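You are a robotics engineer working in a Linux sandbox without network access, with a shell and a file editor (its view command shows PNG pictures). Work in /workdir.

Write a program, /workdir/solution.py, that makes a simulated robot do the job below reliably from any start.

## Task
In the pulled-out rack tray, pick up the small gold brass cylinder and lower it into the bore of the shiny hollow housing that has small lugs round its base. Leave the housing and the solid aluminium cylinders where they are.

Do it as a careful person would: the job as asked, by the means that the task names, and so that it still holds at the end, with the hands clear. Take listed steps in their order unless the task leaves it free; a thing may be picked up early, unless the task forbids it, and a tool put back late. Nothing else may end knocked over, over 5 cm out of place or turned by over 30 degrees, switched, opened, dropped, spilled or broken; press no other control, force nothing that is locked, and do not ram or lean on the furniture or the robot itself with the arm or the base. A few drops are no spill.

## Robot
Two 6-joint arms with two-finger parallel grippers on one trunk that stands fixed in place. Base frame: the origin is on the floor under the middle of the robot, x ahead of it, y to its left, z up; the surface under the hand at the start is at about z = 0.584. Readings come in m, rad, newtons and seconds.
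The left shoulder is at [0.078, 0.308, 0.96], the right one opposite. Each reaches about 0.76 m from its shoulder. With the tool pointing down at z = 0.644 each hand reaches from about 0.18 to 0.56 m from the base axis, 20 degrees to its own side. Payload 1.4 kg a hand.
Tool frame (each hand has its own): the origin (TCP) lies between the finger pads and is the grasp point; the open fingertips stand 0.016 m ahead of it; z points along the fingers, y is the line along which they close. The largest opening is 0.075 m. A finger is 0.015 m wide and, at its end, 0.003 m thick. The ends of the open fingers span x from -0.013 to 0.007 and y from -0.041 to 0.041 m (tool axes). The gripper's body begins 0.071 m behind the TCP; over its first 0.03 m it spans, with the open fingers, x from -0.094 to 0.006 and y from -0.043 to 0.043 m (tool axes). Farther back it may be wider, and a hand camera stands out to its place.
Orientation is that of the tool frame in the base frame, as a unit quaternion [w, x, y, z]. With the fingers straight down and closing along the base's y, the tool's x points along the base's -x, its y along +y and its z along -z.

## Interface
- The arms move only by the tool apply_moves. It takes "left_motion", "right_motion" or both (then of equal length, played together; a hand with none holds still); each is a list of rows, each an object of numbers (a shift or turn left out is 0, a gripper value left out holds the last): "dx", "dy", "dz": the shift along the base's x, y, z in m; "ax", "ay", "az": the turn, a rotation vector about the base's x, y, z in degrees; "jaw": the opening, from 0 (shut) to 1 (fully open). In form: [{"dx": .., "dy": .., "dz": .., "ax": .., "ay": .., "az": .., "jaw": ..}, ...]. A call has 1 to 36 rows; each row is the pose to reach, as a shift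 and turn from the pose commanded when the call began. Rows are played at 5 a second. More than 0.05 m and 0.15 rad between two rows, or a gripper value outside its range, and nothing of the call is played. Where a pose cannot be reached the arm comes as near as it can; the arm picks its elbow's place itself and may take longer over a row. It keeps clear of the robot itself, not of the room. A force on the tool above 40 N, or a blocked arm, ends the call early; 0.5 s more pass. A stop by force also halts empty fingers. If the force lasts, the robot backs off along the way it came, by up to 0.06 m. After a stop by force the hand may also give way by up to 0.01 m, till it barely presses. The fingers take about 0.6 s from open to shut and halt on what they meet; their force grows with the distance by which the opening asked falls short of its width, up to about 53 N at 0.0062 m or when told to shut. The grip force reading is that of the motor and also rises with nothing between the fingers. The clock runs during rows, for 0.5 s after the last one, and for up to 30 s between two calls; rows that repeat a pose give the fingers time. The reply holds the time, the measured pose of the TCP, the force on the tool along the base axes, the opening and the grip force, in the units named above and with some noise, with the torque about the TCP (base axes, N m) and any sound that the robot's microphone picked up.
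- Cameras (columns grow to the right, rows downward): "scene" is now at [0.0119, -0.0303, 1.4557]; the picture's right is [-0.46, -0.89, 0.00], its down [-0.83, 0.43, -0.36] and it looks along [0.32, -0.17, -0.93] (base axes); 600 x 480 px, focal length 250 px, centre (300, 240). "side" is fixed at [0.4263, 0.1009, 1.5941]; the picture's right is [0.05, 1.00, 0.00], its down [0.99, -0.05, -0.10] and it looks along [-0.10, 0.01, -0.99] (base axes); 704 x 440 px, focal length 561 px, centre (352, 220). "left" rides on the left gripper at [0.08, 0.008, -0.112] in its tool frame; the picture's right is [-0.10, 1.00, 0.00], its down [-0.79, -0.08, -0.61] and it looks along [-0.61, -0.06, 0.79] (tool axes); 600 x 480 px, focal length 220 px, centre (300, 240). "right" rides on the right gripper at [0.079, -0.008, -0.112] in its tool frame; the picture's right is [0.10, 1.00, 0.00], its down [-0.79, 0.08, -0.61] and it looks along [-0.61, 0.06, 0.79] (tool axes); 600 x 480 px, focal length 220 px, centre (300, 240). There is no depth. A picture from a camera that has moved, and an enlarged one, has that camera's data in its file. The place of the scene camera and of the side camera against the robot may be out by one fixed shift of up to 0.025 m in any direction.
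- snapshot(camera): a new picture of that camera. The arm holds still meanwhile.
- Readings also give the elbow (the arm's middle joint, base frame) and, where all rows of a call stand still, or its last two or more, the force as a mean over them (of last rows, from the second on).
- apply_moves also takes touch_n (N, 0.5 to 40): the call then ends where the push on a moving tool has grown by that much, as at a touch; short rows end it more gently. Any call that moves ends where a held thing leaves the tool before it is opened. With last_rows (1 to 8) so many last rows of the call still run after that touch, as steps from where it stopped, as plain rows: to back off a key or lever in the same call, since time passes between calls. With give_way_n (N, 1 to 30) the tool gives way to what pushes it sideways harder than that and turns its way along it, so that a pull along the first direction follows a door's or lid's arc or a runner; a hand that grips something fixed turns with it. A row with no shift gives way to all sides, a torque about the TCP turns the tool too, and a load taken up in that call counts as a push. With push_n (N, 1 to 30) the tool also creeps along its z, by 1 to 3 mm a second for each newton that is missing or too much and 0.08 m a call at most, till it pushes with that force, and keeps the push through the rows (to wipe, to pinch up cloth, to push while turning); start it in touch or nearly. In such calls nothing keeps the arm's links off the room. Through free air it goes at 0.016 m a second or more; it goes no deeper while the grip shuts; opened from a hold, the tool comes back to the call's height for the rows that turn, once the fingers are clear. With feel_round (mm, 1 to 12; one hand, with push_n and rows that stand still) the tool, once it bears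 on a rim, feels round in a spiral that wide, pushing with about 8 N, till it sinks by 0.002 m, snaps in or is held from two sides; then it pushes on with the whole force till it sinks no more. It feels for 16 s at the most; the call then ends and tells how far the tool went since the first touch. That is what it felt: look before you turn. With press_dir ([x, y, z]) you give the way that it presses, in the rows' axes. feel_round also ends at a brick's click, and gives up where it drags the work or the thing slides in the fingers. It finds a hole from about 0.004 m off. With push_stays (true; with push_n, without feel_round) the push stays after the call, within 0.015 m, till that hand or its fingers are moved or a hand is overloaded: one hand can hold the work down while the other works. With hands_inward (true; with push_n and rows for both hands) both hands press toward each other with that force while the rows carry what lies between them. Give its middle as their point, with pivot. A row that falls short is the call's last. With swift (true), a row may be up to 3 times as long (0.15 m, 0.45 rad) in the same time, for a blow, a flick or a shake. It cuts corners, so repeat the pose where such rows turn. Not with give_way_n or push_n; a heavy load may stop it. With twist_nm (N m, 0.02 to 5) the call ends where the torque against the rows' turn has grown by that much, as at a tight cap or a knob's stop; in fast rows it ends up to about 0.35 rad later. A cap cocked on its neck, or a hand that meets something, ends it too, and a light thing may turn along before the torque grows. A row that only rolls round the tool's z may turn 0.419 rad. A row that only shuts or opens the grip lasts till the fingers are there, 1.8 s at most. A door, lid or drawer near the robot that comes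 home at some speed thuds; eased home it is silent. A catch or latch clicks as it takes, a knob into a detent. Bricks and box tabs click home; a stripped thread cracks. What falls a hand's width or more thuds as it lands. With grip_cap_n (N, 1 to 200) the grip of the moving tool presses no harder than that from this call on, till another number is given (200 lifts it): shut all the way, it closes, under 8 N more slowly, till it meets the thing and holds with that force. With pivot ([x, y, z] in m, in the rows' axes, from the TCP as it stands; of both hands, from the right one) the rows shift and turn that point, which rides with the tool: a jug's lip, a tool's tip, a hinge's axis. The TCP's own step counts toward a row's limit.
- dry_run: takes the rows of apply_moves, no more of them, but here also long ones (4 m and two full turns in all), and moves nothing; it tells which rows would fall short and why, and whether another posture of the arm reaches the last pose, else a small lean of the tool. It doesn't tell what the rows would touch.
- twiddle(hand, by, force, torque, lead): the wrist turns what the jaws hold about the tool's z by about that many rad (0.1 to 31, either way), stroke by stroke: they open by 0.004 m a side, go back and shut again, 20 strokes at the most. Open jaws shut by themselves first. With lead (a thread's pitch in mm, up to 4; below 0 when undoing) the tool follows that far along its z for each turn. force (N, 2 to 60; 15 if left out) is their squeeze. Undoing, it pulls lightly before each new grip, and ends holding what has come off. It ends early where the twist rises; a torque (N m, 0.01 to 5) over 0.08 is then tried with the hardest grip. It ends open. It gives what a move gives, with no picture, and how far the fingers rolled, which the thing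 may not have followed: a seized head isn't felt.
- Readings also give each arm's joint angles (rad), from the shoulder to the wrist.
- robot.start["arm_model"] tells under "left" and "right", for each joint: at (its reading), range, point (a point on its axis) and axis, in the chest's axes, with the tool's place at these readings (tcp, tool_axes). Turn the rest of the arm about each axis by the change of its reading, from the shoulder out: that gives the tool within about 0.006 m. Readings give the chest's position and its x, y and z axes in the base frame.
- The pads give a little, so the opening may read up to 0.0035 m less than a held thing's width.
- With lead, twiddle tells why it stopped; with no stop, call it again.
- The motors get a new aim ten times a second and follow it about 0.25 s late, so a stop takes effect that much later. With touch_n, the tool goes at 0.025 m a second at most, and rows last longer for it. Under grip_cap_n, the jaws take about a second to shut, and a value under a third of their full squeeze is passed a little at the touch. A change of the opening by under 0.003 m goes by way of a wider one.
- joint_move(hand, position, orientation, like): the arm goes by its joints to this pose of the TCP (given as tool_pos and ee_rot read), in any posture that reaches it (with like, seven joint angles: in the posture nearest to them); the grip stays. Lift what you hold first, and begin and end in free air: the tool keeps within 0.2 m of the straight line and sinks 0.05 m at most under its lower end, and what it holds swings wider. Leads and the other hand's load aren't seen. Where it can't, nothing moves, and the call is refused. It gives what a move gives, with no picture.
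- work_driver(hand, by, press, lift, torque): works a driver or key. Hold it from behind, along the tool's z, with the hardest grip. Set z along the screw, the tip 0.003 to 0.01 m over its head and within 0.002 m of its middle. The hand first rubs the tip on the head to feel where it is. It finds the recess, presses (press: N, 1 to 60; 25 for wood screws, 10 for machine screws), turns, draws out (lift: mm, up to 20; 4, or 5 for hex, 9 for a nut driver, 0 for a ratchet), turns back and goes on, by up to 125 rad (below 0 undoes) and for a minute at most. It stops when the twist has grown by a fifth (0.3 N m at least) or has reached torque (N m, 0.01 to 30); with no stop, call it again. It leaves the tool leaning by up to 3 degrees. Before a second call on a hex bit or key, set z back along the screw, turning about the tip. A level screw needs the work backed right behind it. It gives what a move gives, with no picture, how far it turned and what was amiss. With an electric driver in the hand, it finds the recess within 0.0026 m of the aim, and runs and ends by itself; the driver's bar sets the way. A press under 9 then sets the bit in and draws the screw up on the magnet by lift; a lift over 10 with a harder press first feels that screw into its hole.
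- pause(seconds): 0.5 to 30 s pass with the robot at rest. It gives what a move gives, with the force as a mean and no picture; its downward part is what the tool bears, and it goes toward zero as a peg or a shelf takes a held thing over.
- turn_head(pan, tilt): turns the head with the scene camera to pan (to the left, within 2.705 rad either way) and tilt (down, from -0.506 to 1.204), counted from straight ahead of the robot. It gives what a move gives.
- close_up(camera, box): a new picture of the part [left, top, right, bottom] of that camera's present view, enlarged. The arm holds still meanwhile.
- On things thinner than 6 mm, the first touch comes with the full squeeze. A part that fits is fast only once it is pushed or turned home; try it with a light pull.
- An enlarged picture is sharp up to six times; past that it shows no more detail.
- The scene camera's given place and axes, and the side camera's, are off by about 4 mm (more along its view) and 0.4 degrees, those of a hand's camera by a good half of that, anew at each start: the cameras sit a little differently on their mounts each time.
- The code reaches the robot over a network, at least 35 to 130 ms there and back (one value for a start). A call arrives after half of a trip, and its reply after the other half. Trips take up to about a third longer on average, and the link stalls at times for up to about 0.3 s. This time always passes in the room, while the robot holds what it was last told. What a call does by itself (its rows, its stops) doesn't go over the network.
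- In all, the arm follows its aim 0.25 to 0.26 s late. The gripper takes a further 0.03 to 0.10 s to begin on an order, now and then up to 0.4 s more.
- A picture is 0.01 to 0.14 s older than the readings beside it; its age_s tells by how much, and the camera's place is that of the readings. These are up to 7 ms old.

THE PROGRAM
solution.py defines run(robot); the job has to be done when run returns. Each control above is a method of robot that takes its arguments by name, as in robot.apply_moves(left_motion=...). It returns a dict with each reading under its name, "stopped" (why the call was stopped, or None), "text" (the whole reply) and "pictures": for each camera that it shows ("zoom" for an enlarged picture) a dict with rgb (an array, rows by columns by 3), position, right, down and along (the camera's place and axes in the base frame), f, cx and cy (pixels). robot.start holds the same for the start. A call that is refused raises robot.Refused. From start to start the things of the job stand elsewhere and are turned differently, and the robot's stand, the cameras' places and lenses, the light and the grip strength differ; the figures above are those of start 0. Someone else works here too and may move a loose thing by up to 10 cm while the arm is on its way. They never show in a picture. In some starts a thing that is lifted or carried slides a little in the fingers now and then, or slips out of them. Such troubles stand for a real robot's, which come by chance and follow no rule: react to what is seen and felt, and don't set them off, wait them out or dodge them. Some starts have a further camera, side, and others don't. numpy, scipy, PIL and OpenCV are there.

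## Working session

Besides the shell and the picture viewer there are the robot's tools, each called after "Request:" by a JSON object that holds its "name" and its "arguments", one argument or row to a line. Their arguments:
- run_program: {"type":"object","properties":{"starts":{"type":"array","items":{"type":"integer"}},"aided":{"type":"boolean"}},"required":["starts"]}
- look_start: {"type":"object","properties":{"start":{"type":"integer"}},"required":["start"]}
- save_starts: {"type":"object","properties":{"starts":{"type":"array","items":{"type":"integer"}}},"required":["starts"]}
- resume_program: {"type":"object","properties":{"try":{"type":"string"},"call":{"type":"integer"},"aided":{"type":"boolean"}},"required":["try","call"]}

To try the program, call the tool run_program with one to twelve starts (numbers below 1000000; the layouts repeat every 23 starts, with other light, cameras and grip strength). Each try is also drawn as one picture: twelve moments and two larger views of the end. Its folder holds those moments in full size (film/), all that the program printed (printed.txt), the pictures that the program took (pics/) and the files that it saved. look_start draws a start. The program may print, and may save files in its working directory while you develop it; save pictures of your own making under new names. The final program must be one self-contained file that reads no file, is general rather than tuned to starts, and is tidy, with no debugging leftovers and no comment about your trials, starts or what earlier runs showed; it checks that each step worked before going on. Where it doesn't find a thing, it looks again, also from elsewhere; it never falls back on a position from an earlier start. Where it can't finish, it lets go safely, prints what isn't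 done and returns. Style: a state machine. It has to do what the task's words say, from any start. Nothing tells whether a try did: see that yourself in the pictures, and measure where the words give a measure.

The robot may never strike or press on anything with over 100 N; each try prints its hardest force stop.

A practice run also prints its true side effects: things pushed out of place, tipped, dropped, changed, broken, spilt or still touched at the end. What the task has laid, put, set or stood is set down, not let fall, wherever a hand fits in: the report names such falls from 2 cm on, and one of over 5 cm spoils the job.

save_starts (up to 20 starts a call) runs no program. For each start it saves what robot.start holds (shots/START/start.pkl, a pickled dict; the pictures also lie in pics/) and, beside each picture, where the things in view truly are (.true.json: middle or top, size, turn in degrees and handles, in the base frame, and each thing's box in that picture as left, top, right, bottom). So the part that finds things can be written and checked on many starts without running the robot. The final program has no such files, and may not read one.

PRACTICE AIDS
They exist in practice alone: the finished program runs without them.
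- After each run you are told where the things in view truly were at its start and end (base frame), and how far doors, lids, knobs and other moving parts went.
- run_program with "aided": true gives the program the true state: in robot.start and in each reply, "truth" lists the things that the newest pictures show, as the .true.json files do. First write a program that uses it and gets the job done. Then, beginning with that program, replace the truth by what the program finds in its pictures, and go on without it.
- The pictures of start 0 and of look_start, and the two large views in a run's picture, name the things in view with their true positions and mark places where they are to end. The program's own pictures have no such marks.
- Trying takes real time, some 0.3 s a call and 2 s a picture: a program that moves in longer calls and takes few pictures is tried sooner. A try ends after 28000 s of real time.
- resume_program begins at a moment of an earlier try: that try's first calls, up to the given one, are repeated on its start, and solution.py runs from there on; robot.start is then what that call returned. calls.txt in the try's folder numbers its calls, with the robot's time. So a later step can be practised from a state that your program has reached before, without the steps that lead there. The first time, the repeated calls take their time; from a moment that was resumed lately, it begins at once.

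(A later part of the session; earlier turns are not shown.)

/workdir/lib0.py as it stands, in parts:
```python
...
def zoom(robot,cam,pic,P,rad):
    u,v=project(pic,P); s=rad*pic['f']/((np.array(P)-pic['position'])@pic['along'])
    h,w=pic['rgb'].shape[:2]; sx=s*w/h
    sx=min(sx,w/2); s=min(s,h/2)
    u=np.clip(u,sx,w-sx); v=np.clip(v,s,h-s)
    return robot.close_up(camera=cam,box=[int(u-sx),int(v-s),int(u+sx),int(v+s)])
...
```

View /workdir/v/m.png

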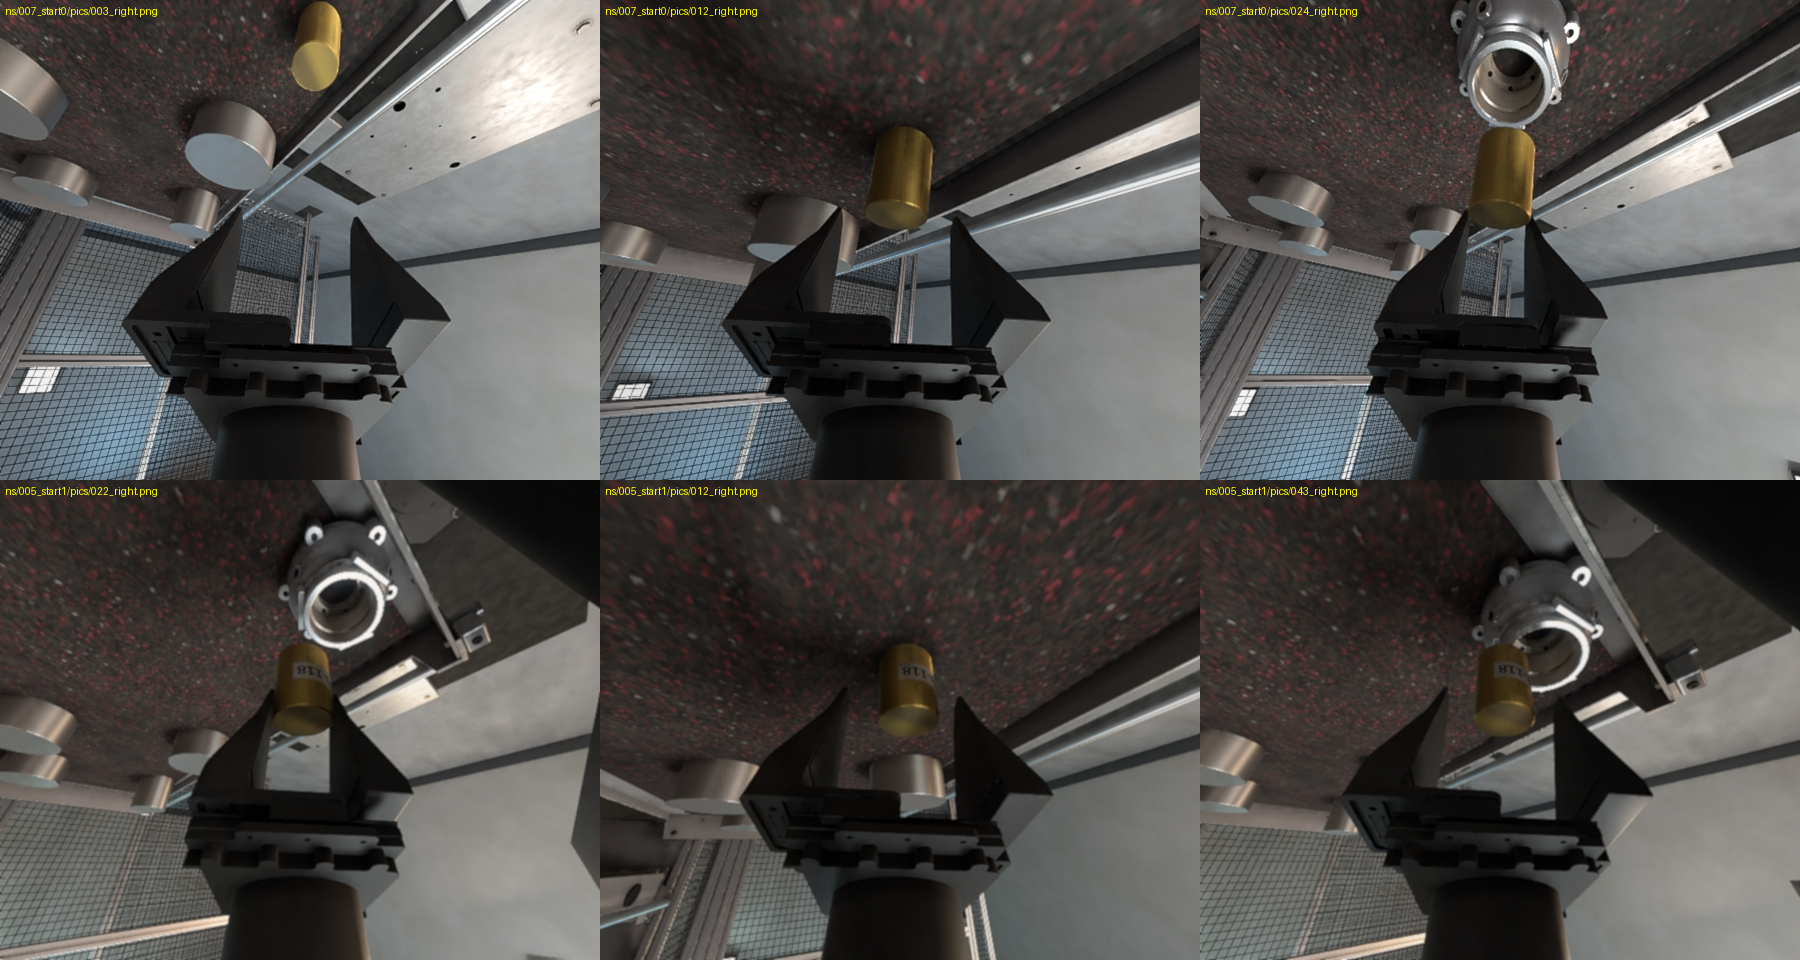

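```bash
cd /workdir; cat > data.py <<'EOF'
import glob, json, os, pickle, numpy as np
from PIL import Image
def load(png):
    d=json.load(open(png[:-4]+'.json'))
    p={k:(np.array(v) if isinstance(v,list) else v) for k,v in d.items()}
    p['rgb']=np.array(Image.open(png).convert('RGB')); p['name']=png
    return p
EOF
python3 -c "
from data import *
import cv2
fs=['runs/007_start0/pics/013_zoom.png','runs/007_start0/pics/039_zoom.png','runs/007_start0/pics/063_zoom.png','runs/005_start1/pics/013_zoom.png','runs/005_start1/pics/031_zoom.png','shots/4/pics/000_right.png']
out=[]
for f in fs:
    im=cv2.GaussianBlur(load(f)['rgb'].astype('f4'),(0,0),1)
    R,G,B=im[...,0],im[...,1],im[...,2]
    g=(np.minimum(R,G)-B)/(G+12)
    out.append(cv2.applyColorMap(np.clip(g*255/0.7,0,255).astype('u1'),cv2.COLORMAP_JET))
cv2.imwrite('v/m.png',np.vstack([np.hstack(out[:3]),np.hstack(out[3:])]))
"
```

```text
(no output)
```

View /workdir/v/m.png

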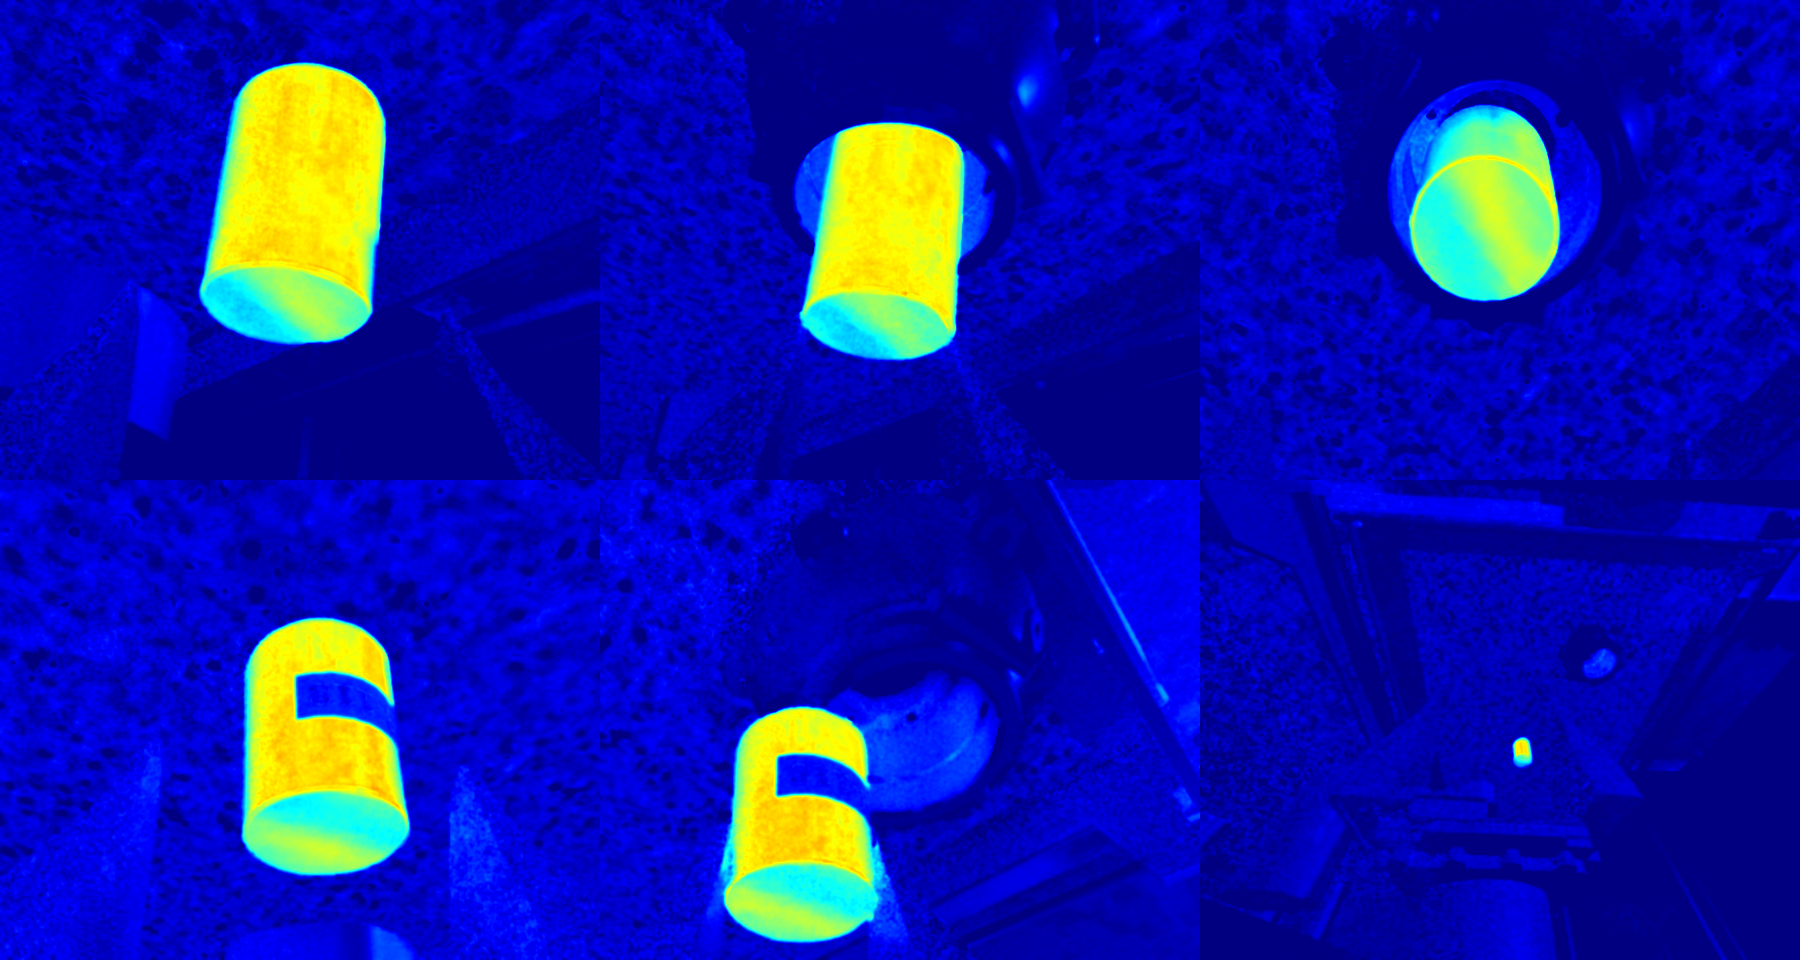

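```bash
cd /workdir; cat > vis.py <<'EOF'
import math
from dataclasses import dataclass

import cv2
import numpy as np
from scipy.optimize import least_squares
from scipy.spatial.transform import Rotation

UP = np.array([0.0, 0.0, 1.0])
MAT_Z = 0.584
BILLET_R, BILLET_H, BILLET_CHAMFER = 0.020, 0.055, 0.001
HOUSING_H, SEAT_DEPTH = 0.056, 0.044
RIM_OUTER, RIM_INNER, SEAT_INNER = 0.0340, 0.0295, 0.019


def unit(v):
    return v / np.linalg.norm(v, axis=-1, keepdims=True)


def angle_between(a, b):
    return math.degrees(math.acos(np.clip(a @ b, -1.0, 1.0)))


def turn_onto(a, b):
    """The shortest rotation that takes direction a to direction b."""
    cross = np.cross(a, b)
    size = np.linalg.norm(cross)
    return Rotation.from_rotvec(cross / max(size, 1e-12) * math.atan2(size, a @ b)).as_matrix()


def frame_of(axis):
    """Some right-handed frame whose z is this axis."""
    x = unit(np.cross(axis, np.eye(3)[np.argmin(np.abs(axis))]))
    return np.column_stack([x, np.cross(axis, x), axis])


def circle(radius, z, count):
    a = np.linspace(0, 2 * math.pi, count, endpoint=False)
    return np.column_stack([radius * np.cos(a), radius * np.sin(a), np.full(count, z)])


@dataclass
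class Sighting:
    point: np.ndarray
    axis: np.ndarray
    support: float = 0.0


class View:
    def __init__(self, picture):
        self.rgb = np.asarray(picture["rgb"], np.float32)
        self.eye = np.asarray(picture["position"], float)
        self.axes = np.array([picture[k] for k in ("right", "down", "along")], float)
        self.f = picture["f"]
        self.centre = np.array([picture["cx"], picture["cy"]]) - 0.5
        self.size = np.array(self.rgb.shape[1::-1])
        smooth = cv2.GaussianBlur(self.rgb, (0, 0), 0.8)
        red, green, blue = cv2.split(smooth)
        self.gold = (np.minimum(red, green) - blue) / (green + 12)
        self.light = np.log(smooth.mean(axis=2) + 20)
        self.smooth = smooth

    def depth(self, points):
        return (points - self.eye) @ self.axes[2]

    def project(self, points):
        local = (points - self.eye) @ self.axes.T
        return self.centre + self.f * local[..., :2] / np.maximum(local[..., 2:], 1e-3)

    def at_height(self, pixel, z):
        ray = np.append((np.asarray(pixel) - self.centre) / self.f, 1.0) @ self.axes
        return self.eye + ray * (z - self.eye[2]) / min(ray[2], -1e-3)

    def shows(self, pixels, margin=2):
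        return np.all((pixels >= margin) & (pixels <= self.size - 1 - margin), axis=-1)

    def scale(self, point):
        """Pixels to the metre at that point."""
        return self.f / max(self.depth(point), 1e-3)


def sample(image, pixels):
    pixels = pixels.astype(np.float32)
    return cv2.remap(image, pixels[..., 0], pixels[..., 1], cv2.INTER_LINEAR, borderMode=cv2.BORDER_REPLICATE)


def strongest_edge(image, pixels, normals, reach, band):
    """Along each normal, the offset and size of the steepest fall of the image."""
    steps = np.arange(-math.ceil(reach) - 2, math.ceil(reach) + 2.01, 0.5)
    across = normals[:, ::-1] * [1, -1]
    lines = pixels[:, None] + steps[None, :, None] * normals[:, None]
    profile = np.mean([sample(image, lines + k * band * across[:, None]) for k in (-1, -0.5, 0, 0.5, 1)], axis=0)
    fall = profile[:, :-6] - profile[:, 6:]
    steps = steps[3:-3]
    weighted = fall * np.exp(-0.5 * (steps / reach) ** 2)
    best = np.argmax(weighted[:, 1:-1], axis=1) + 1
    rows = np.arange(len(pixels))
    before, peak, after = (fall[rows, best + k] for k in (-1, 0, 1))
    shift = np.clip(0.5 * (before - after) / np.minimum(before - 2 * peak + after, -1e-6), -1, 1)
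    return steps[best] + 0.5 * shift, peak


def fit_edges(view, guess, outline, image, contrast, reaches, axis_sigma):
    """Moves a body of revolution till its outline lies on the picture's edges."""
    point, axis = guess.point.copy(), guess.axis.copy()
    support = 0.0
    for reach in reaches:
        scale = view.scale(point)
        points, normals = outline(view, point, axis)
        pixels = view.project(points)
        seen = view.shows(pixels)
        if seen.sum() < 20:
            return Sighting(point, axis)
        offset, strength = strongest_edge(image, pixels, normals, max(reach * scale, 1.5), 0.0008 * scale)
        weight = seen * np.clip(strength / contrast - 0.3, 0, 1)
        targets = pixels + offset[:, None] * normals
        frame, noise = frame_of(axis), max(0.2 * reach * scale, 0.6)

        def moved(x):
            turn = Rotation.from_rotvec(frame[:, :2] @ x[3:]).as_matrix()
            return point + x[:3], turn

        def misses(x):
            centre, turn = moved(x)
            return np.sum((view.project(centre + (points - point) @ turn.T) - targets) * normals, axis=1)

        def residuals(x):
            miss = misses(x) / noise
            robust = np.sign(miss) * np.sqrt(np.log1p(miss ** 2))
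            lean = (moved(x)[1] @ axis - guess.axis) / math.radians(axis_sigma)
            return np.concatenate([0.4 * weight * robust, lean, x[:3] / 0.03])

        x = least_squares(residuals, np.zeros(5), x_scale=[1e-3] * 3 + [0.02] * 2, max_nfev=15).x
        support = float(np.mean((weight > 0.2) & (np.abs(misses(x)) < max(0.0005 * scale, 1.0))))
        point, turn = moved(x)
        axis = turn @ axis
    return Sighting(point, axis, support)


BILLET_EDGES = np.vstack([circle(BILLET_R - inset, end * (BILLET_H / 2 - BILLET_CHAMFER + inset), 72)
                          for end in (-1, 1) for inset in (0, BILLET_CHAMFER)])


def billet_outline(view, point, axis, count=140):
    """Points on the billet's silhouette and their outward normals in the picture."""
    points = point + BILLET_EDGES @ frame_of(axis).T
    pixels = view.project(points)
    hull = cv2.convexHull(pixels.astype(np.float32), returnPoints=False).ravel()
    hull = np.append(hull, hull[0])
    sides = np.diff(pixels[hull], axis=0)
    way = np.append(0, np.cumsum(np.linalg.norm(sides, axis=1)))
    stops = (np.arange(count) + 0.5) / count * way[-1]
    on_hull = np.column_stack([np.interp(stops, way, points[hull, k]) for k in range(3)])
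    normals = unit(sides[np.searchsorted(way, stops) - 1][:, ::-1] * [1, -1])
    outward = np.sum(normals * (view.project(on_hull) - pixels.mean(axis=0)), axis=1)
    return on_hull, normals * np.sign(outward)[:, None]


def gold_patches(view):
    """Convex outlines of the gold patches, largest first."""
    level = max(float(np.median(view.gold)), 0.0)
    mask = (view.gold > level + 0.19).astype(np.uint8)
    mask = cv2.morphologyEx(mask, cv2.MORPH_OPEN, np.ones((3, 3), np.uint8))
    count, labels, stats, _ = cv2.connectedComponentsWithStats(mask)
    patches = []
    for k in np.argsort(-stats[1:, cv2.CC_STAT_AREA])[:12] + 1:
        inside = labels == k
        if stats[k, cv2.CC_STAT_AREA] >= 25 and np.percentile(view.gold[inside], 90) > level + 0.28:
            patches.append(np.argwhere(inside)[:, ::-1])
    return patches


def fit_hull(view, hull, guess, axis_sigma):
    a = np.linspace(0, 2 * math.pi, 36, endpoint=False)
    ways = np.array([np.cos(a), np.sin(a)])
    extent = (hull @ ways).max(axis=0)
    frame, scale = frame_of(guess.axis), view.scale(guess.point)

    def pose(x):
        return guess.point + x[:3], Rotation.from_rotvec(frame[:, :2] @ x[3:]).as_matrix() @ frame

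    def residuals(x):
        centre, turned = pose(x)
        miss = (view.project(centre + BILLET_EDGES[::3] @ turned.T) @ ways).max(axis=0) - extent
        return np.concatenate([miss / max(0.001 * scale, 1.0), x[3:] / math.radians(axis_sigma), x[:3] / 0.04])

    best = least_squares(residuals, np.zeros(5), x_scale=[1e-3] * 3 + [0.02] * 2, loss="soft_l1", max_nfev=40)
    centre, turned = pose(best.x)
    return Sighting(centre, turned[:, 2], -best.cost)
EOF
cat > t1.py <<'EOF'
from vis import *; from data import *; import sys,time
def draw(v,pts,col=(0,255,0),im=None):
    im=v.rgb.astype('u1').copy() if im is None else im
    for u in v.project(pts): cv2.circle(im,(int(round(u[0])),int(round(u[1]))),0,col,-1)
    return im
if __name__=='__main__':
  out=[]
  for run,B in (('007_start0',[0.553,-0.042,0.6115]),('005_start1',[0.427,-0.151,0.6115])):
    for f in sorted(glob.glob(f'runs/{run}/pics/*zoom.png'))[:4]:
        v=View(load(f)); t=time.time()
        hull=cv2.convexHull(gold_patches(v)[0].astype('f4'))[:,0]
        s0=fit_hull(v,hull,Sighting(v.at_height(hull.mean(0),0.6115),UP),6)
        s=fit_edges(v,s0,billet_outline,v.gold,0.1,[0.003,0.0015,0.001,0.001],10)
        lin=(np.minimum(v.smooth[...,0],v.smooth[...,1])-v.smooth[...,2])
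        s2=fit_edges(v,s,billet_outline,lin,8,[0.0006,0.0006],10)
        print(f)
        for x in (s0,s,s2): print('  ',np.round((x.point-B)*1e3,1),np.round(np.degrees(x.axis[:2]),1),round(x.support,2), 'corrected',np.round((v.eye+turn_onto(x.axis,UP)@(x.point-v.eye)-B)*1e3,1))
        out.append(draw(v,billet_outline(v,s.point,s.axis)[0])[:,100:500])
  cv2.imwrite('v/m.png',np.vstack([np.hstack(out[:4]),np.hstack(out[4:])])[...,::-1])
EOF
python3 t1.py
```

```text
runs/007_start0/pics/004_zoom.png
   [-15.1  -1.7  -2. ] [ 4.4 -1.4] -0.68 corrected [ 2.7 -7.6  4.1]
   [-15.   -1.6  -2.1] [ 4.7 -1.1] 0.99 corrected [ 3.8 -6.   4.8]
   [-13.9  -1.   -4.9] [ 5.  -0.9] 1.0 corrected [ 6.4 -4.9  2.9]
runs/007_start0/pics/009_zoom.png
   [-7.7 -2.4 -4.7] [ 3.6 -1.7] -0.51 corrected [ 1.2 -6.8 -0. ]
   [-7.9 -2.5 -4.2] [ 3.8 -1.4] 1.0 corrected [ 1.6 -6.   1.2]
   [-6.9 -2.  -5.4] [ 4.4 -1.3] 1.0 corrected [ 4.1 -5.2  1.2]
runs/007_start0/pics/013_zoom.png
   [-2.7 -3.1 -6.8] [ 4.  -1.8] -0.6 corrected [ 3.9 -6.1 -1.2]
   [-3.  -3.3 -5.8] [ 5.8 -0.6] 0.94 corrected [ 6.2 -4.3  4.4]
   [-2.4 -3.1 -6.4] [ 5.2 -1. ] 1.0 corrected [ 6.  -4.8  2.3]
runs/007_start0/pics/017_zoom.png
   [-3.8 -2.7 -5.7] [ 2.9 -1.8] -0.91 corrected [ 1.1 -5.6 -2.3]
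   [-3.8 -2.6 -5.3] [ 3.9 -0.8] 0.98 corrected [ 2.6 -3.9  1. ]
   [-2.9 -2.3 -6. ] [ 4.3 -0.8] 1.0 corrected [ 4.2 -3.6  1.2]
runs/005_start1/pics/004_zoom.png
   [13.9  2.9  3. ] [-2.5  2.5] -0.86 corrected [ 3.5 13.2  0.5]
   [11.2  1.6  7.9] [-4.5  1.4] 0.84 corrected [-7.6  7.2  0.5]
   [14.4  3.   2.1] [-3.1  2.6] 1.0 corrected [ 1.1 13.8 -1.6]
runs/005_start1/pics/009_zoom.png
   [8.9 6.5 1.1] [-2.7  2.3] -0.44 corrected [ 1.9 12.4 -1.7]
   [8.1 6.2 1.9] [-3.5  2.4] 0.94 corrected [-0.9 12.4 -2.2]
   [9.3 6.6 0.8] [-3.1  2.5] 1.0 corrected [ 1.3 13.2 -2.4]
runs/005_start1/pics/013_zoom.png
   [6.9 9.5 0. ] [-1.6  2.5] -0.5 corrected [ 4.2 13.9 -0.2]
   [6.6 9.2 0.6] [-0.9  3.2] 0.89 corrected [ 5.1 14.6  2.3]
   [6.7 9.2 0.5] [-2.5  2.6] 0.99 corrected [ 2.4 13.8 -1.4]
runs/005_start1/pics/017_zoom.png
   [4.2 6.4 2.5] [-6.8 -1.1] -2.14 corrected [ -8.2   4.5 -10.9]
   [6.3 7.1 1.4] [-2.7 -0.1] 0.75 corrected [ 1.6  7.  -3.7]
   [7.1 7.5 1. ] [-2.7  1. ] 0.84 corrected [ 2.4  9.3 -3.1]
```

View /workdir/v/m.png

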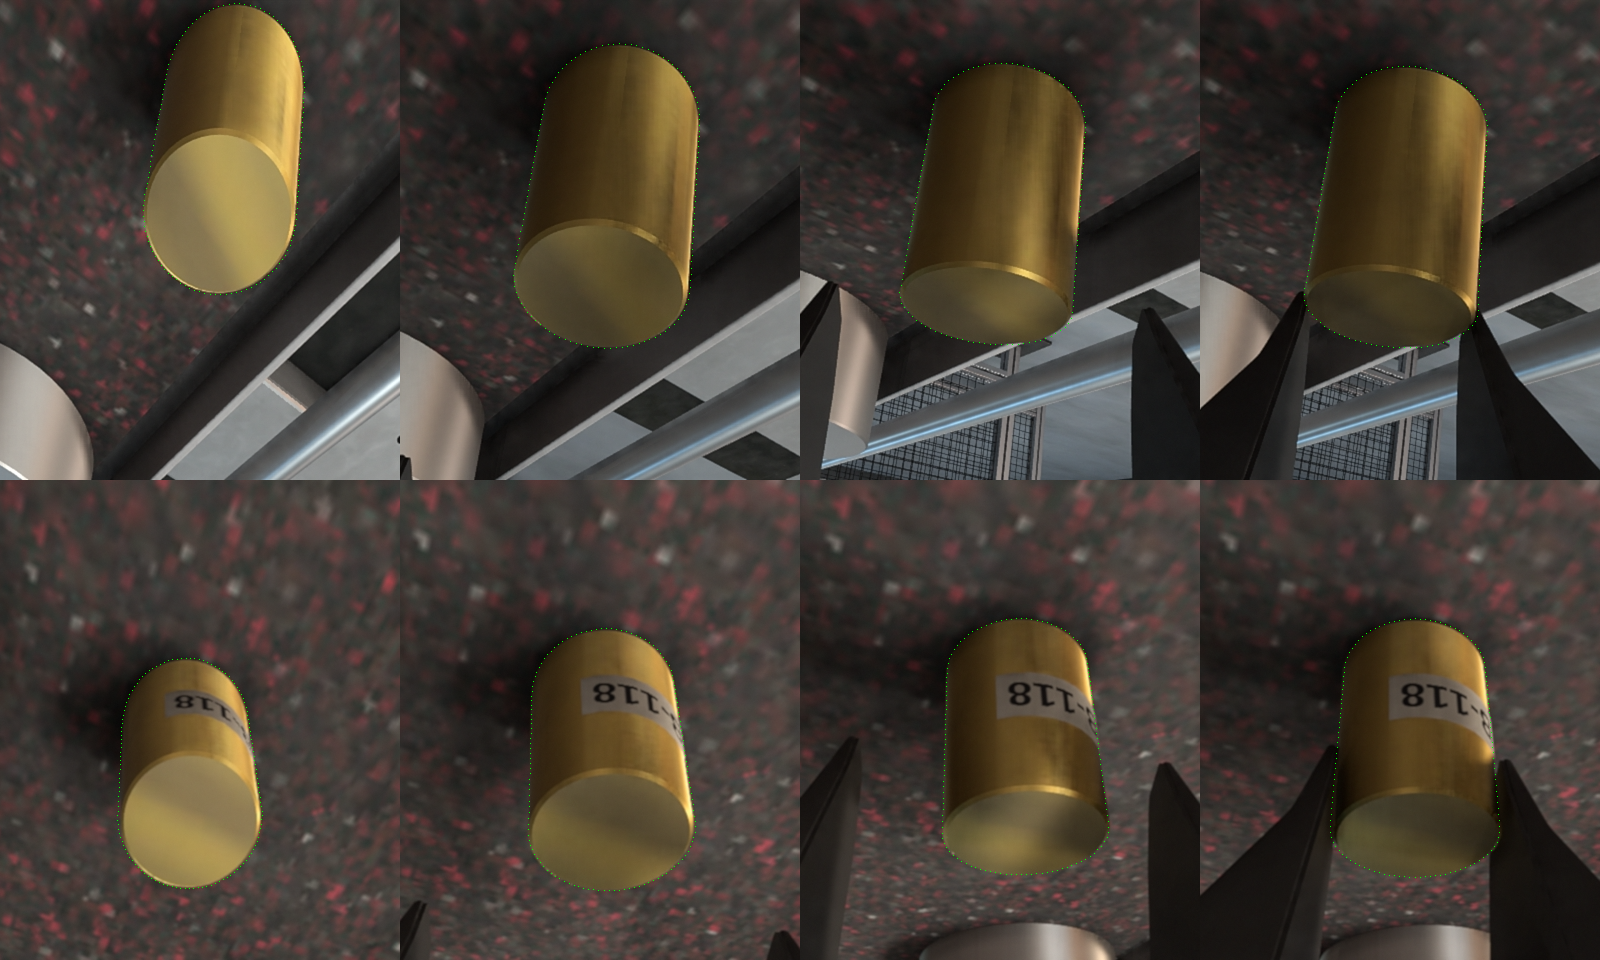

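```bash
cd /workdir; cat >> vis.py <<'EOF'


def top_view(view, image, middle, axis, half, step):
    """The image as seen from above on a plane, with each cell's point and pixel."""
    ticks = np.arange(-half, half, step)
    frame = turn_onto(UP, axis)
    points = middle + ticks[:, None, None] * frame[:, 0] + ticks[None, :, None] * frame[:, 1]
    pixels = view.project(points)
    seen = view.shows(pixels) & (view.depth(points) > 0.03)
    blur = 0.4 * step * view.scale(middle)
    if blur > 0.7:
        image = cv2.GaussianBlur(image, (0, 0), min(blur, 3.0))
    return sample(image, pixels), points, seen


def ring_candidates(view, middle, axis, half, step=0.0012):
    """Places where a bright ring of the rim's size lies, best first."""
    flat, points, seen = top_view(view, view.light, middle, axis, half + 0.04, step)
    flat = cv2.GaussianBlur(flat, (0, 0), 0.8)
    slope = np.array(np.gradient(flat))
    slope *= seen / np.maximum(np.hypot(*slope), 0.03)
    ticks = np.arange(-round(0.04 / step), round(0.04 / step) + 1) * step
    out = np.array(np.meshgrid(ticks, ticks, indexing="ij"))
    radius = np.hypot(*out) + 1e-9
    best = np.zeros_like(flat)
    for size in (0.94, 0.97, 1.0, 1.03, 1.06):
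        scores = []
        for edge, sign in ((RIM_INNER, 1), (RIM_OUTER, -1)):
            band = np.exp(-0.5 * ((radius - edge * size) / (0.6 * step)) ** 2)
            kernels = sign * out / radius * band / band.sum()
            scores.append(sum(cv2.filter2D(slope[k], -1, kernels[k], borderType=cv2.BORDER_CONSTANT) for k in (0, 1)))
        best = np.maximum(best, np.sqrt(np.clip(scores[0], 0, 1) * np.clip(scores[1], 0, 1)))
    peaks = np.argwhere((best == cv2.dilate(best, np.ones((25, 25)))) & (best > 0.1))
    return sorted((Sighting(points[i, j], axis, float(best[i, j])) for i, j in peaks), key=lambda s: -s.support)
EOF
cat > t2.py <<'EOF'
from vis import *; from data import *; import time
for i in range(12):
    H=[t for t in json.load(open(f'shots/{i}/pics/000_scene.true.json'))['things'] if 'housing' in t['name']][0]['centre']
    for c in ('right','scene','side','left'):
        v=View(load(f'shots/{i}/pics/000_{c}.png')); t=time.time()
        cs=ring_candidates(v,np.array([0.45,-0.2,0.64]),UP,0.35,0.0015)
        print(i,c,[(tuple(np.round((s.point-H)[:2]*1e3).astype(int).tolist()),round(s.support,2)) for s in cs[:3]],round(time.time()-t,2))
for f in sorted(glob.glob('runs/007_start0/pics/*right.png'))[6:]+sorted(glob.glob('runs/005_start1/pics/*right.png'))[6:9]:
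    v=View(load(f)); H=np.array([0.376,-0.139,0.64] if '007' in f else [0.232,-0.109,0.64])
    cs=ring_candidates(v,H,UP,0.14)
    print(f,[(tuple(np.round((s.point-H)[:2]*1e3).astype(int).tolist()),round(s.support,2)) for s in cs[:3]])
EOF
python3 t2.py
```

```text
0 right [((-11, -10), 0.87), ((25, -214), 0.36), ((-115, -260), 0.36)] 0.57
0 scene [((-16, 16), 0.73), ((-58, -26), 0.26), ((-8, 77), 0.24)] 0.58
0 side [((-4, 14), 0.69), ((-238, -163), 0.4), ((67, -110), 0.35)] 0.54
0 left [((-23, 127), 0.3), ((-22, 202), 0.3), ((76, 196), 0.29)] 0.66
1 right [((-7, -25), 0.9), ((211, -236), 0.31), ((-1, -415), 0.31)] 0.6
1 scene [((-8, 17), 0.47), ((263, 178), 0.28), ((196, 95), 0.27)] 0.53
1 side [((-7, 11), 0.65), ((203, -215), 0.35), ((193, -154), 0.34)] 0.51
1 left [((11, 7), 0.55), ((71, -109), 0.32), ((-17, 71), 0.29)] 0.67
2 right [((-5, 2), 0.93), ((-38, -308), 0.34), ((121, -166), 0.32)] 0.61
2 scene [((-17, 10), 0.6), ((504, 212), 0.35), ((258, 217), 0.27)] 0.44
2 side [((-14, 10), 0.66), ((94, -184), 0.36), ((-39, -305), 0.32)] 0.59
2 left [((4, -16), 0.77), ((-36, -64), 0.32), ((148, -179), 0.29)] 0.63
3 right [((21, 15), 0.68), ((214, -133), 0.32), ((225, -193), 0.31)] 0.61
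3 scene [((0, -10), 0.52), ((-32, -63), 0.32), ((510, 123), 0.25)] 0.55
3 side [((6, -6), 0.65), ((198, -223), 0.36), ((282, -247), 0.36)] 0.56
3 left [((-15, -4), 0.73), ((91, 105), 0.32), ((-53, 141), 0.32)] 0.64
4 right [((-9, -2), 0.93), ((83, -170), 0.36), ((59, -254), 0.34)] 0.58
4 scene [((-6, 17), 0.7), ((6, 68), 0.27), ((216, 61), 0.26)] 0.55
4 side [((-3, 13), 0.79), ((101, -92), 0.34), ((212, -28), 0.32)] 0.51
4 left [((-12, 4), 0.8), ((-73, -179), 0.33), ((86, -55), 0.32)] 0.53
5 right [((-8, -2), 0.61), ((111, -164), 0.33), ((-23, -218), 0.32)] 0.55
5 scene [((-26, 4), 0.43), ((444, 196), 0.31), ((358, 201), 0.28)] 0.58
5 side [((-20, 7), 0.53), ((166, 64), 0.35), ((207, 93), 0.33)] 0.5
5 left [((-15, 18), 0.73), ((3, 78), 0.3), ((45, 49), 0.29)] 0.56
6 right [((-9, 0), 0.71), ((5, -253), 0.34), ((27, -217), 0.33)] 0.53
6 scene [((11, -4), 0.53), ((183, 155), 0.26), ((146, 155), 0.25)] 0.56
6 side [((12, -13), 0.87), ((237, 18), 0.36), ((-229, 56), 0.32)] 0.57
6 left [((0, -10), 0.86), ((14, -195), 0.34), ((-12, -226), 0.33)] 0.54
7 right [((-1, 4), 0.93), ((86, -222), 0.34), ((-71, -315), 0.34)] 0.59
7 scene [((4, 24), 0.61), ((134, 174), 0.25), ((-8, 84), 0.24)] 0.56
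7 side [((4, 16), 0.84), ((-166, -134), 0.32), ((173, -116), 0.31)] 0.49
7 left [((8, 1), 0.73), ((-172, 93), 0.31), ((71, 79), 0.31)] 0.56
8 right [((-15, 18), 0.89), ((-20, -3), 0.44), ((-35, -294), 0.36)] 0.49
8 scene [((7, -14), 0.42), ((147, -419), 0.29), ((207, 165), 0.24)] 0.54
8 side [((0, -11), 0.65), ((295, 187), 0.36), ((39, 39), 0.35)] 0.6
8 left [((9, -24), 0.6), ((90, -74), 0.3), ((-63, -26), 0.29)] 0.59
9 right [((-4, -10), 0.85), ((21, -243), 0.36), ((-7, -331), 0.34)] 0.5
9 scene [((3, -10), 0.57), ((242, 222), 0.27), ((-27, 171), 0.26)] 0.62
9 side [((14, -4), 0.84), ((30, -231), 0.35), ((20, -168), 0.35)] 0.62
9 left [((0, 0), 0.62), ((-6, 60), 0.3), ((-13, 90), 0.28)] 0.61
10 right [((-14, -22), 0.89), ((185, -278), 0.35), ((160, -365), 0.33)] 0.57
10 scene [((4, 13), 0.57), ((200, 73), 0.34), ((173, 71), 0.28)] 0.6
10 side [((8, 11), 0.84), ((220, -188), 0.35), ((61, -227), 0.33)] 0.54
10 left [((16, -16), 0.63), ((-19, -106), 0.33), ((-73, -191), 0.29)] 0.55
11 right [((-12, 19), 0.68), ((32, -91), 0.35), ((-123, -187), 0.35)] 0.6
11 scene [((-16, -1), 0.47), ((-138, 218), 0.27), ((56, -293), 0.27)] 0.61
11 side [((-19, 4), 0.62), ((20, -127), 0.35), ((101, 116), 0.35)] 0.52
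11 left [((8, -16), 0.64), ((-69, 178), 0.32), ((-204, 32), 0.3)] 0.47
runs/007_start0/pics/024_right.png [((-13, -4), 0.82), ((-28, 55), 0.31), ((38, -37), 0.29)]
runs/007_start0/pics/028_right.png [((-11, -6), 0.52), ((71, 42), 0.31), ((41, -42), 0.3)]
runs/007_start0/pics/031_right.png [((-10, -6), 0.57), ((73, 41), 0.33), ((42, -42), 0.3)]
runs/007_start0/pics/034_right.png [((-10, -6), 0.57), ((70, 35), 0.33), ((46, -49), 0.29)]
runs/007_start0/pics/038_right.png [((-8, -7), 0.59), ((91, 44), 0.33), ((-29, 34), 0.3)]
runs/007_start0/pics/041_right.png [((-8, -7), 0.61), ((-7, 64), 0.3), ((-64, 30), 0.28)]
runs/007_start0/pics/045_right.png [((-10, -8), 0.58), ((113, 53), 0.34), ((82, -2), 0.31)]
runs/007_start0/pics/052_right.png [((-10, -8), 0.58), ((110, 52), 0.33), ((-65, 28), 0.3)]
runs/007_start0/pics/055_right.png [((-10, -8), 0.56), ((-20, 54), 0.31), ((-65, 26), 0.29)]
runs/007_start0/pics/058_right.png [((-8, -5), 0.7), ((40, -42), 0.29), ((-25, 36), 0.29)]
runs/007_start0/pics/062_right.png [((-8, -8), 0.87), ((60, -107), 0.3), ((101, -125), 0.29)]
runs/005_start1/pics/022_right.png [((10, 10), 0.94), ((68, 26), 0.31), ((43, 86), 0.27)]
runs/005_start1/pics/027_right.png [((6, 11), 0.7), ((12, 73), 0.3), ((-17, -47), 0.28)]
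runs/005_start1/pics/030_right.png [((5, 10), 0.66), ((-20, -48), 0.28), ((149, -97), 0.28)]
```

```bash
cd /workdir; cat > t3.py <<'EOF'
from vis import *; from data import *; from t1 import draw
import vis
def mk(circles):
    def outline(view,point,axis):
        frame=frame_of(axis); P=[];N=[]
        for r,z,sign in circles:
            ring=circle(r,z,90); pts=point+ring@frame.T
            px=view.project(pts); tang=np.roll(px,-1,0)-np.roll(px,1,0); n=unit(tang[:,::-1]*[1,-1])
            n*=np.sign(np.sum(n*(px-px.mean(0)),1))[:,None]*sign
            keep=sample(view.gold,px[None])[0]<0.25
            if z<0:
                eye=(view.eye-point)@frame
                at=ring+(eye-ring)*(-z/(eye[2]-z))
                keep&=np.hypot(at[:,0],at[:,1])<RIM_INNER-0.002
            P.append(pts[keep]);N.append(n[keep])
        return np.vstack(P),np.vstack(N)
    return outline
fs=[(f,[0.376,-0.139,0.64]) for f in sorted(glob.glob('runs/003_start0/pics/*zoom.png'))+['runs/007_start0/pics/025_zoom.png','runs/007_start0/pics/063_zoom.png']]+[('runs/005_start1/pics/023_zoom.png',[0.232,-0.109,0.64])]
out=[]
for f,H in fs:
    v=View(load(f)); H=np.array(H)
    s=ring_candidates(v,H,UP,0.04,0.001)[0]
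    o=mk([(RIM_OUTER,0,1),(RIM_INNER,0,-1)])
    s=fit_edges(v,s,o,v.light,0.1,[0.002,0.0015,0.001],8)
    lum=v.smooth.mean(2)
    s=fit_edges(v,s,o,lum,10,[0.0006,0.0006],8)
    print(f,np.round((s.point-H)*1e3,1),np.round(np.degrees(s.axis[:2]),1),round(s.support,2),'corr',np.round((v.eye+turn_onto(s.axis,UP)@(s.point-v.eye)-H)*1e3,1))
    for r,z,sg in [(RIM_OUTER,0,1),(RIM_INNER,0,-1),(SEAT_INNER,-0.044,-1)]:
        P,N=mk([(r,z,sg)])(v,s.point,s.axis); px=v.project(P)
        off,st=strongest_edge(v.light,px,N,0.0015*v.scale(s.point),2)
        # radial offset in mm
        c=s.point+z*s.axis; dpx=np.abs(np.sum((v.project(P+unit(P-c)*1e-3)-px)*N,1))
        print('    r',r,'off',np.round(np.percentile(sg*off/dpx,[20,50,80]),2),len(P))
    if '063' in f:
        lin=(np.minimum(v.smooth[...,0],v.smooth[...,1])-v.smooth[...,2])
        b=Sighting(s.point+s.axis*(0.011-0.0275)+[0.006,0.001,0],s.axis)
        b=fit_edges(v,b,billet_outline,v.gold,0.1,[0.003,0.0015,0.001],1);b=fit_edges(v,b,billet_outline,lin,8,[0.0006,0.0006],1)
        print('billet rel',turn_onto(s.axis,UP)@(b.point-s.point),b.support,b.axis)
    out.append(draw(v,mk([(RIM_OUTER,0,1),(RIM_INNER,0,-1),(SEAT_INNER,-0.044,-1)])(v,s.point,s.axis)[0],(255,0,0))[:400,80:520])
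out.append(out[0]*0)
cv2.imwrite('v/m.png',np.vstack([np.hstack(out[:4]),np.hstack(out[4:])])[...,::-1])
EOF
python3 t3.py
```

```text
runs/003_start0/pics/003_zoom.png [-10.8  -9.7   1.6] [3.2 1. ] 0.94 corr [ 4.3 -4.8  5.9]
    r 0.034 off [-0.12 -0.03  0.06] 90
    r 0.0295 off [-0.76  0.05  0.15] 90
    r 0.019 off [-0.67  0.14  1.09] 78
runs/003_start0/pics/006_zoom.png [-6.4 -0.1  8.2] [0.8 6.7] 0.89 corr [-3.6 24.4 10.2]
    r 0.034 off [-0.24 -0.07  0.05] 90
    r 0.0295 off [-0.01  0.06  0.29] 90
    r 0.019 off [-1.4   0.63  1.71] 90
runs/003_start0/pics/010_zoom.png [-3.8  1.4  5.4] [-0.4  2.2] 0.88 corr [-4.9  7.1  5.8]
    r 0.034 off [-0.26 -0.1   0.04] 90
    r 0.0295 off [-0.01  0.08  0.24] 90
    r 0.019 off [-2.05 -0.81  1.53] 90
runs/003_start0/pics/013_zoom.png [-4.5 -6.6  1.7] [3.9 0.9] 0.79 corr [ 6.7 -3.9  7.1]
    r 0.034 off [-0.09  0.01  0.44] 90
    r 0.0295 off [-1.19 -0.21  0.09] 90
    r 0.019 off [-0.85  0.38  0.9 ] 56
runs/007_start0/pics/025_zoom.png [-10.1  -3.4  -5. ] [ 4.4 -1.5] 0.79 corr [ 4.8 -8.6  0.9]
    r 0.034 off [-0.04  0.03  0.55] 85
    r 0.0295 off [-1.02 -0.18  0.01] 90
    r 0.019 off [-0.88 -0.24  0.44] 48
runs/007_start0/pics/063_zoom.png [-9.3 -8.7  4.1] [5.3 1.2] 0.96 corr [11.9 -4.1  9.8]
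    r 0.034 off [-0.11 -0.02  0.19] 90
    r 0.0295 off [0.03 0.17 0.31] 81
    r 0.019 off [-1.12 -0.39  0.84] 39
billet rel [ 0.00663709  0.00057522 -0.0165207 ] 0.9857142857142858 [0.07029856 0.02653371 0.99717304]
runs/005_start1/pics/023_zoom.png [ 9.4 10.  -0.5] [-3.9  0.7] 0.94 corr [-3.2 12.3 -2.4]
    r 0.034 off [-0.01  0.17  0.4 ] 90
    r 0.0295 off [-0.46 -0.28 -0.04] 90
    r 0.019 off [-1.14  0.31  0.51] 46
```

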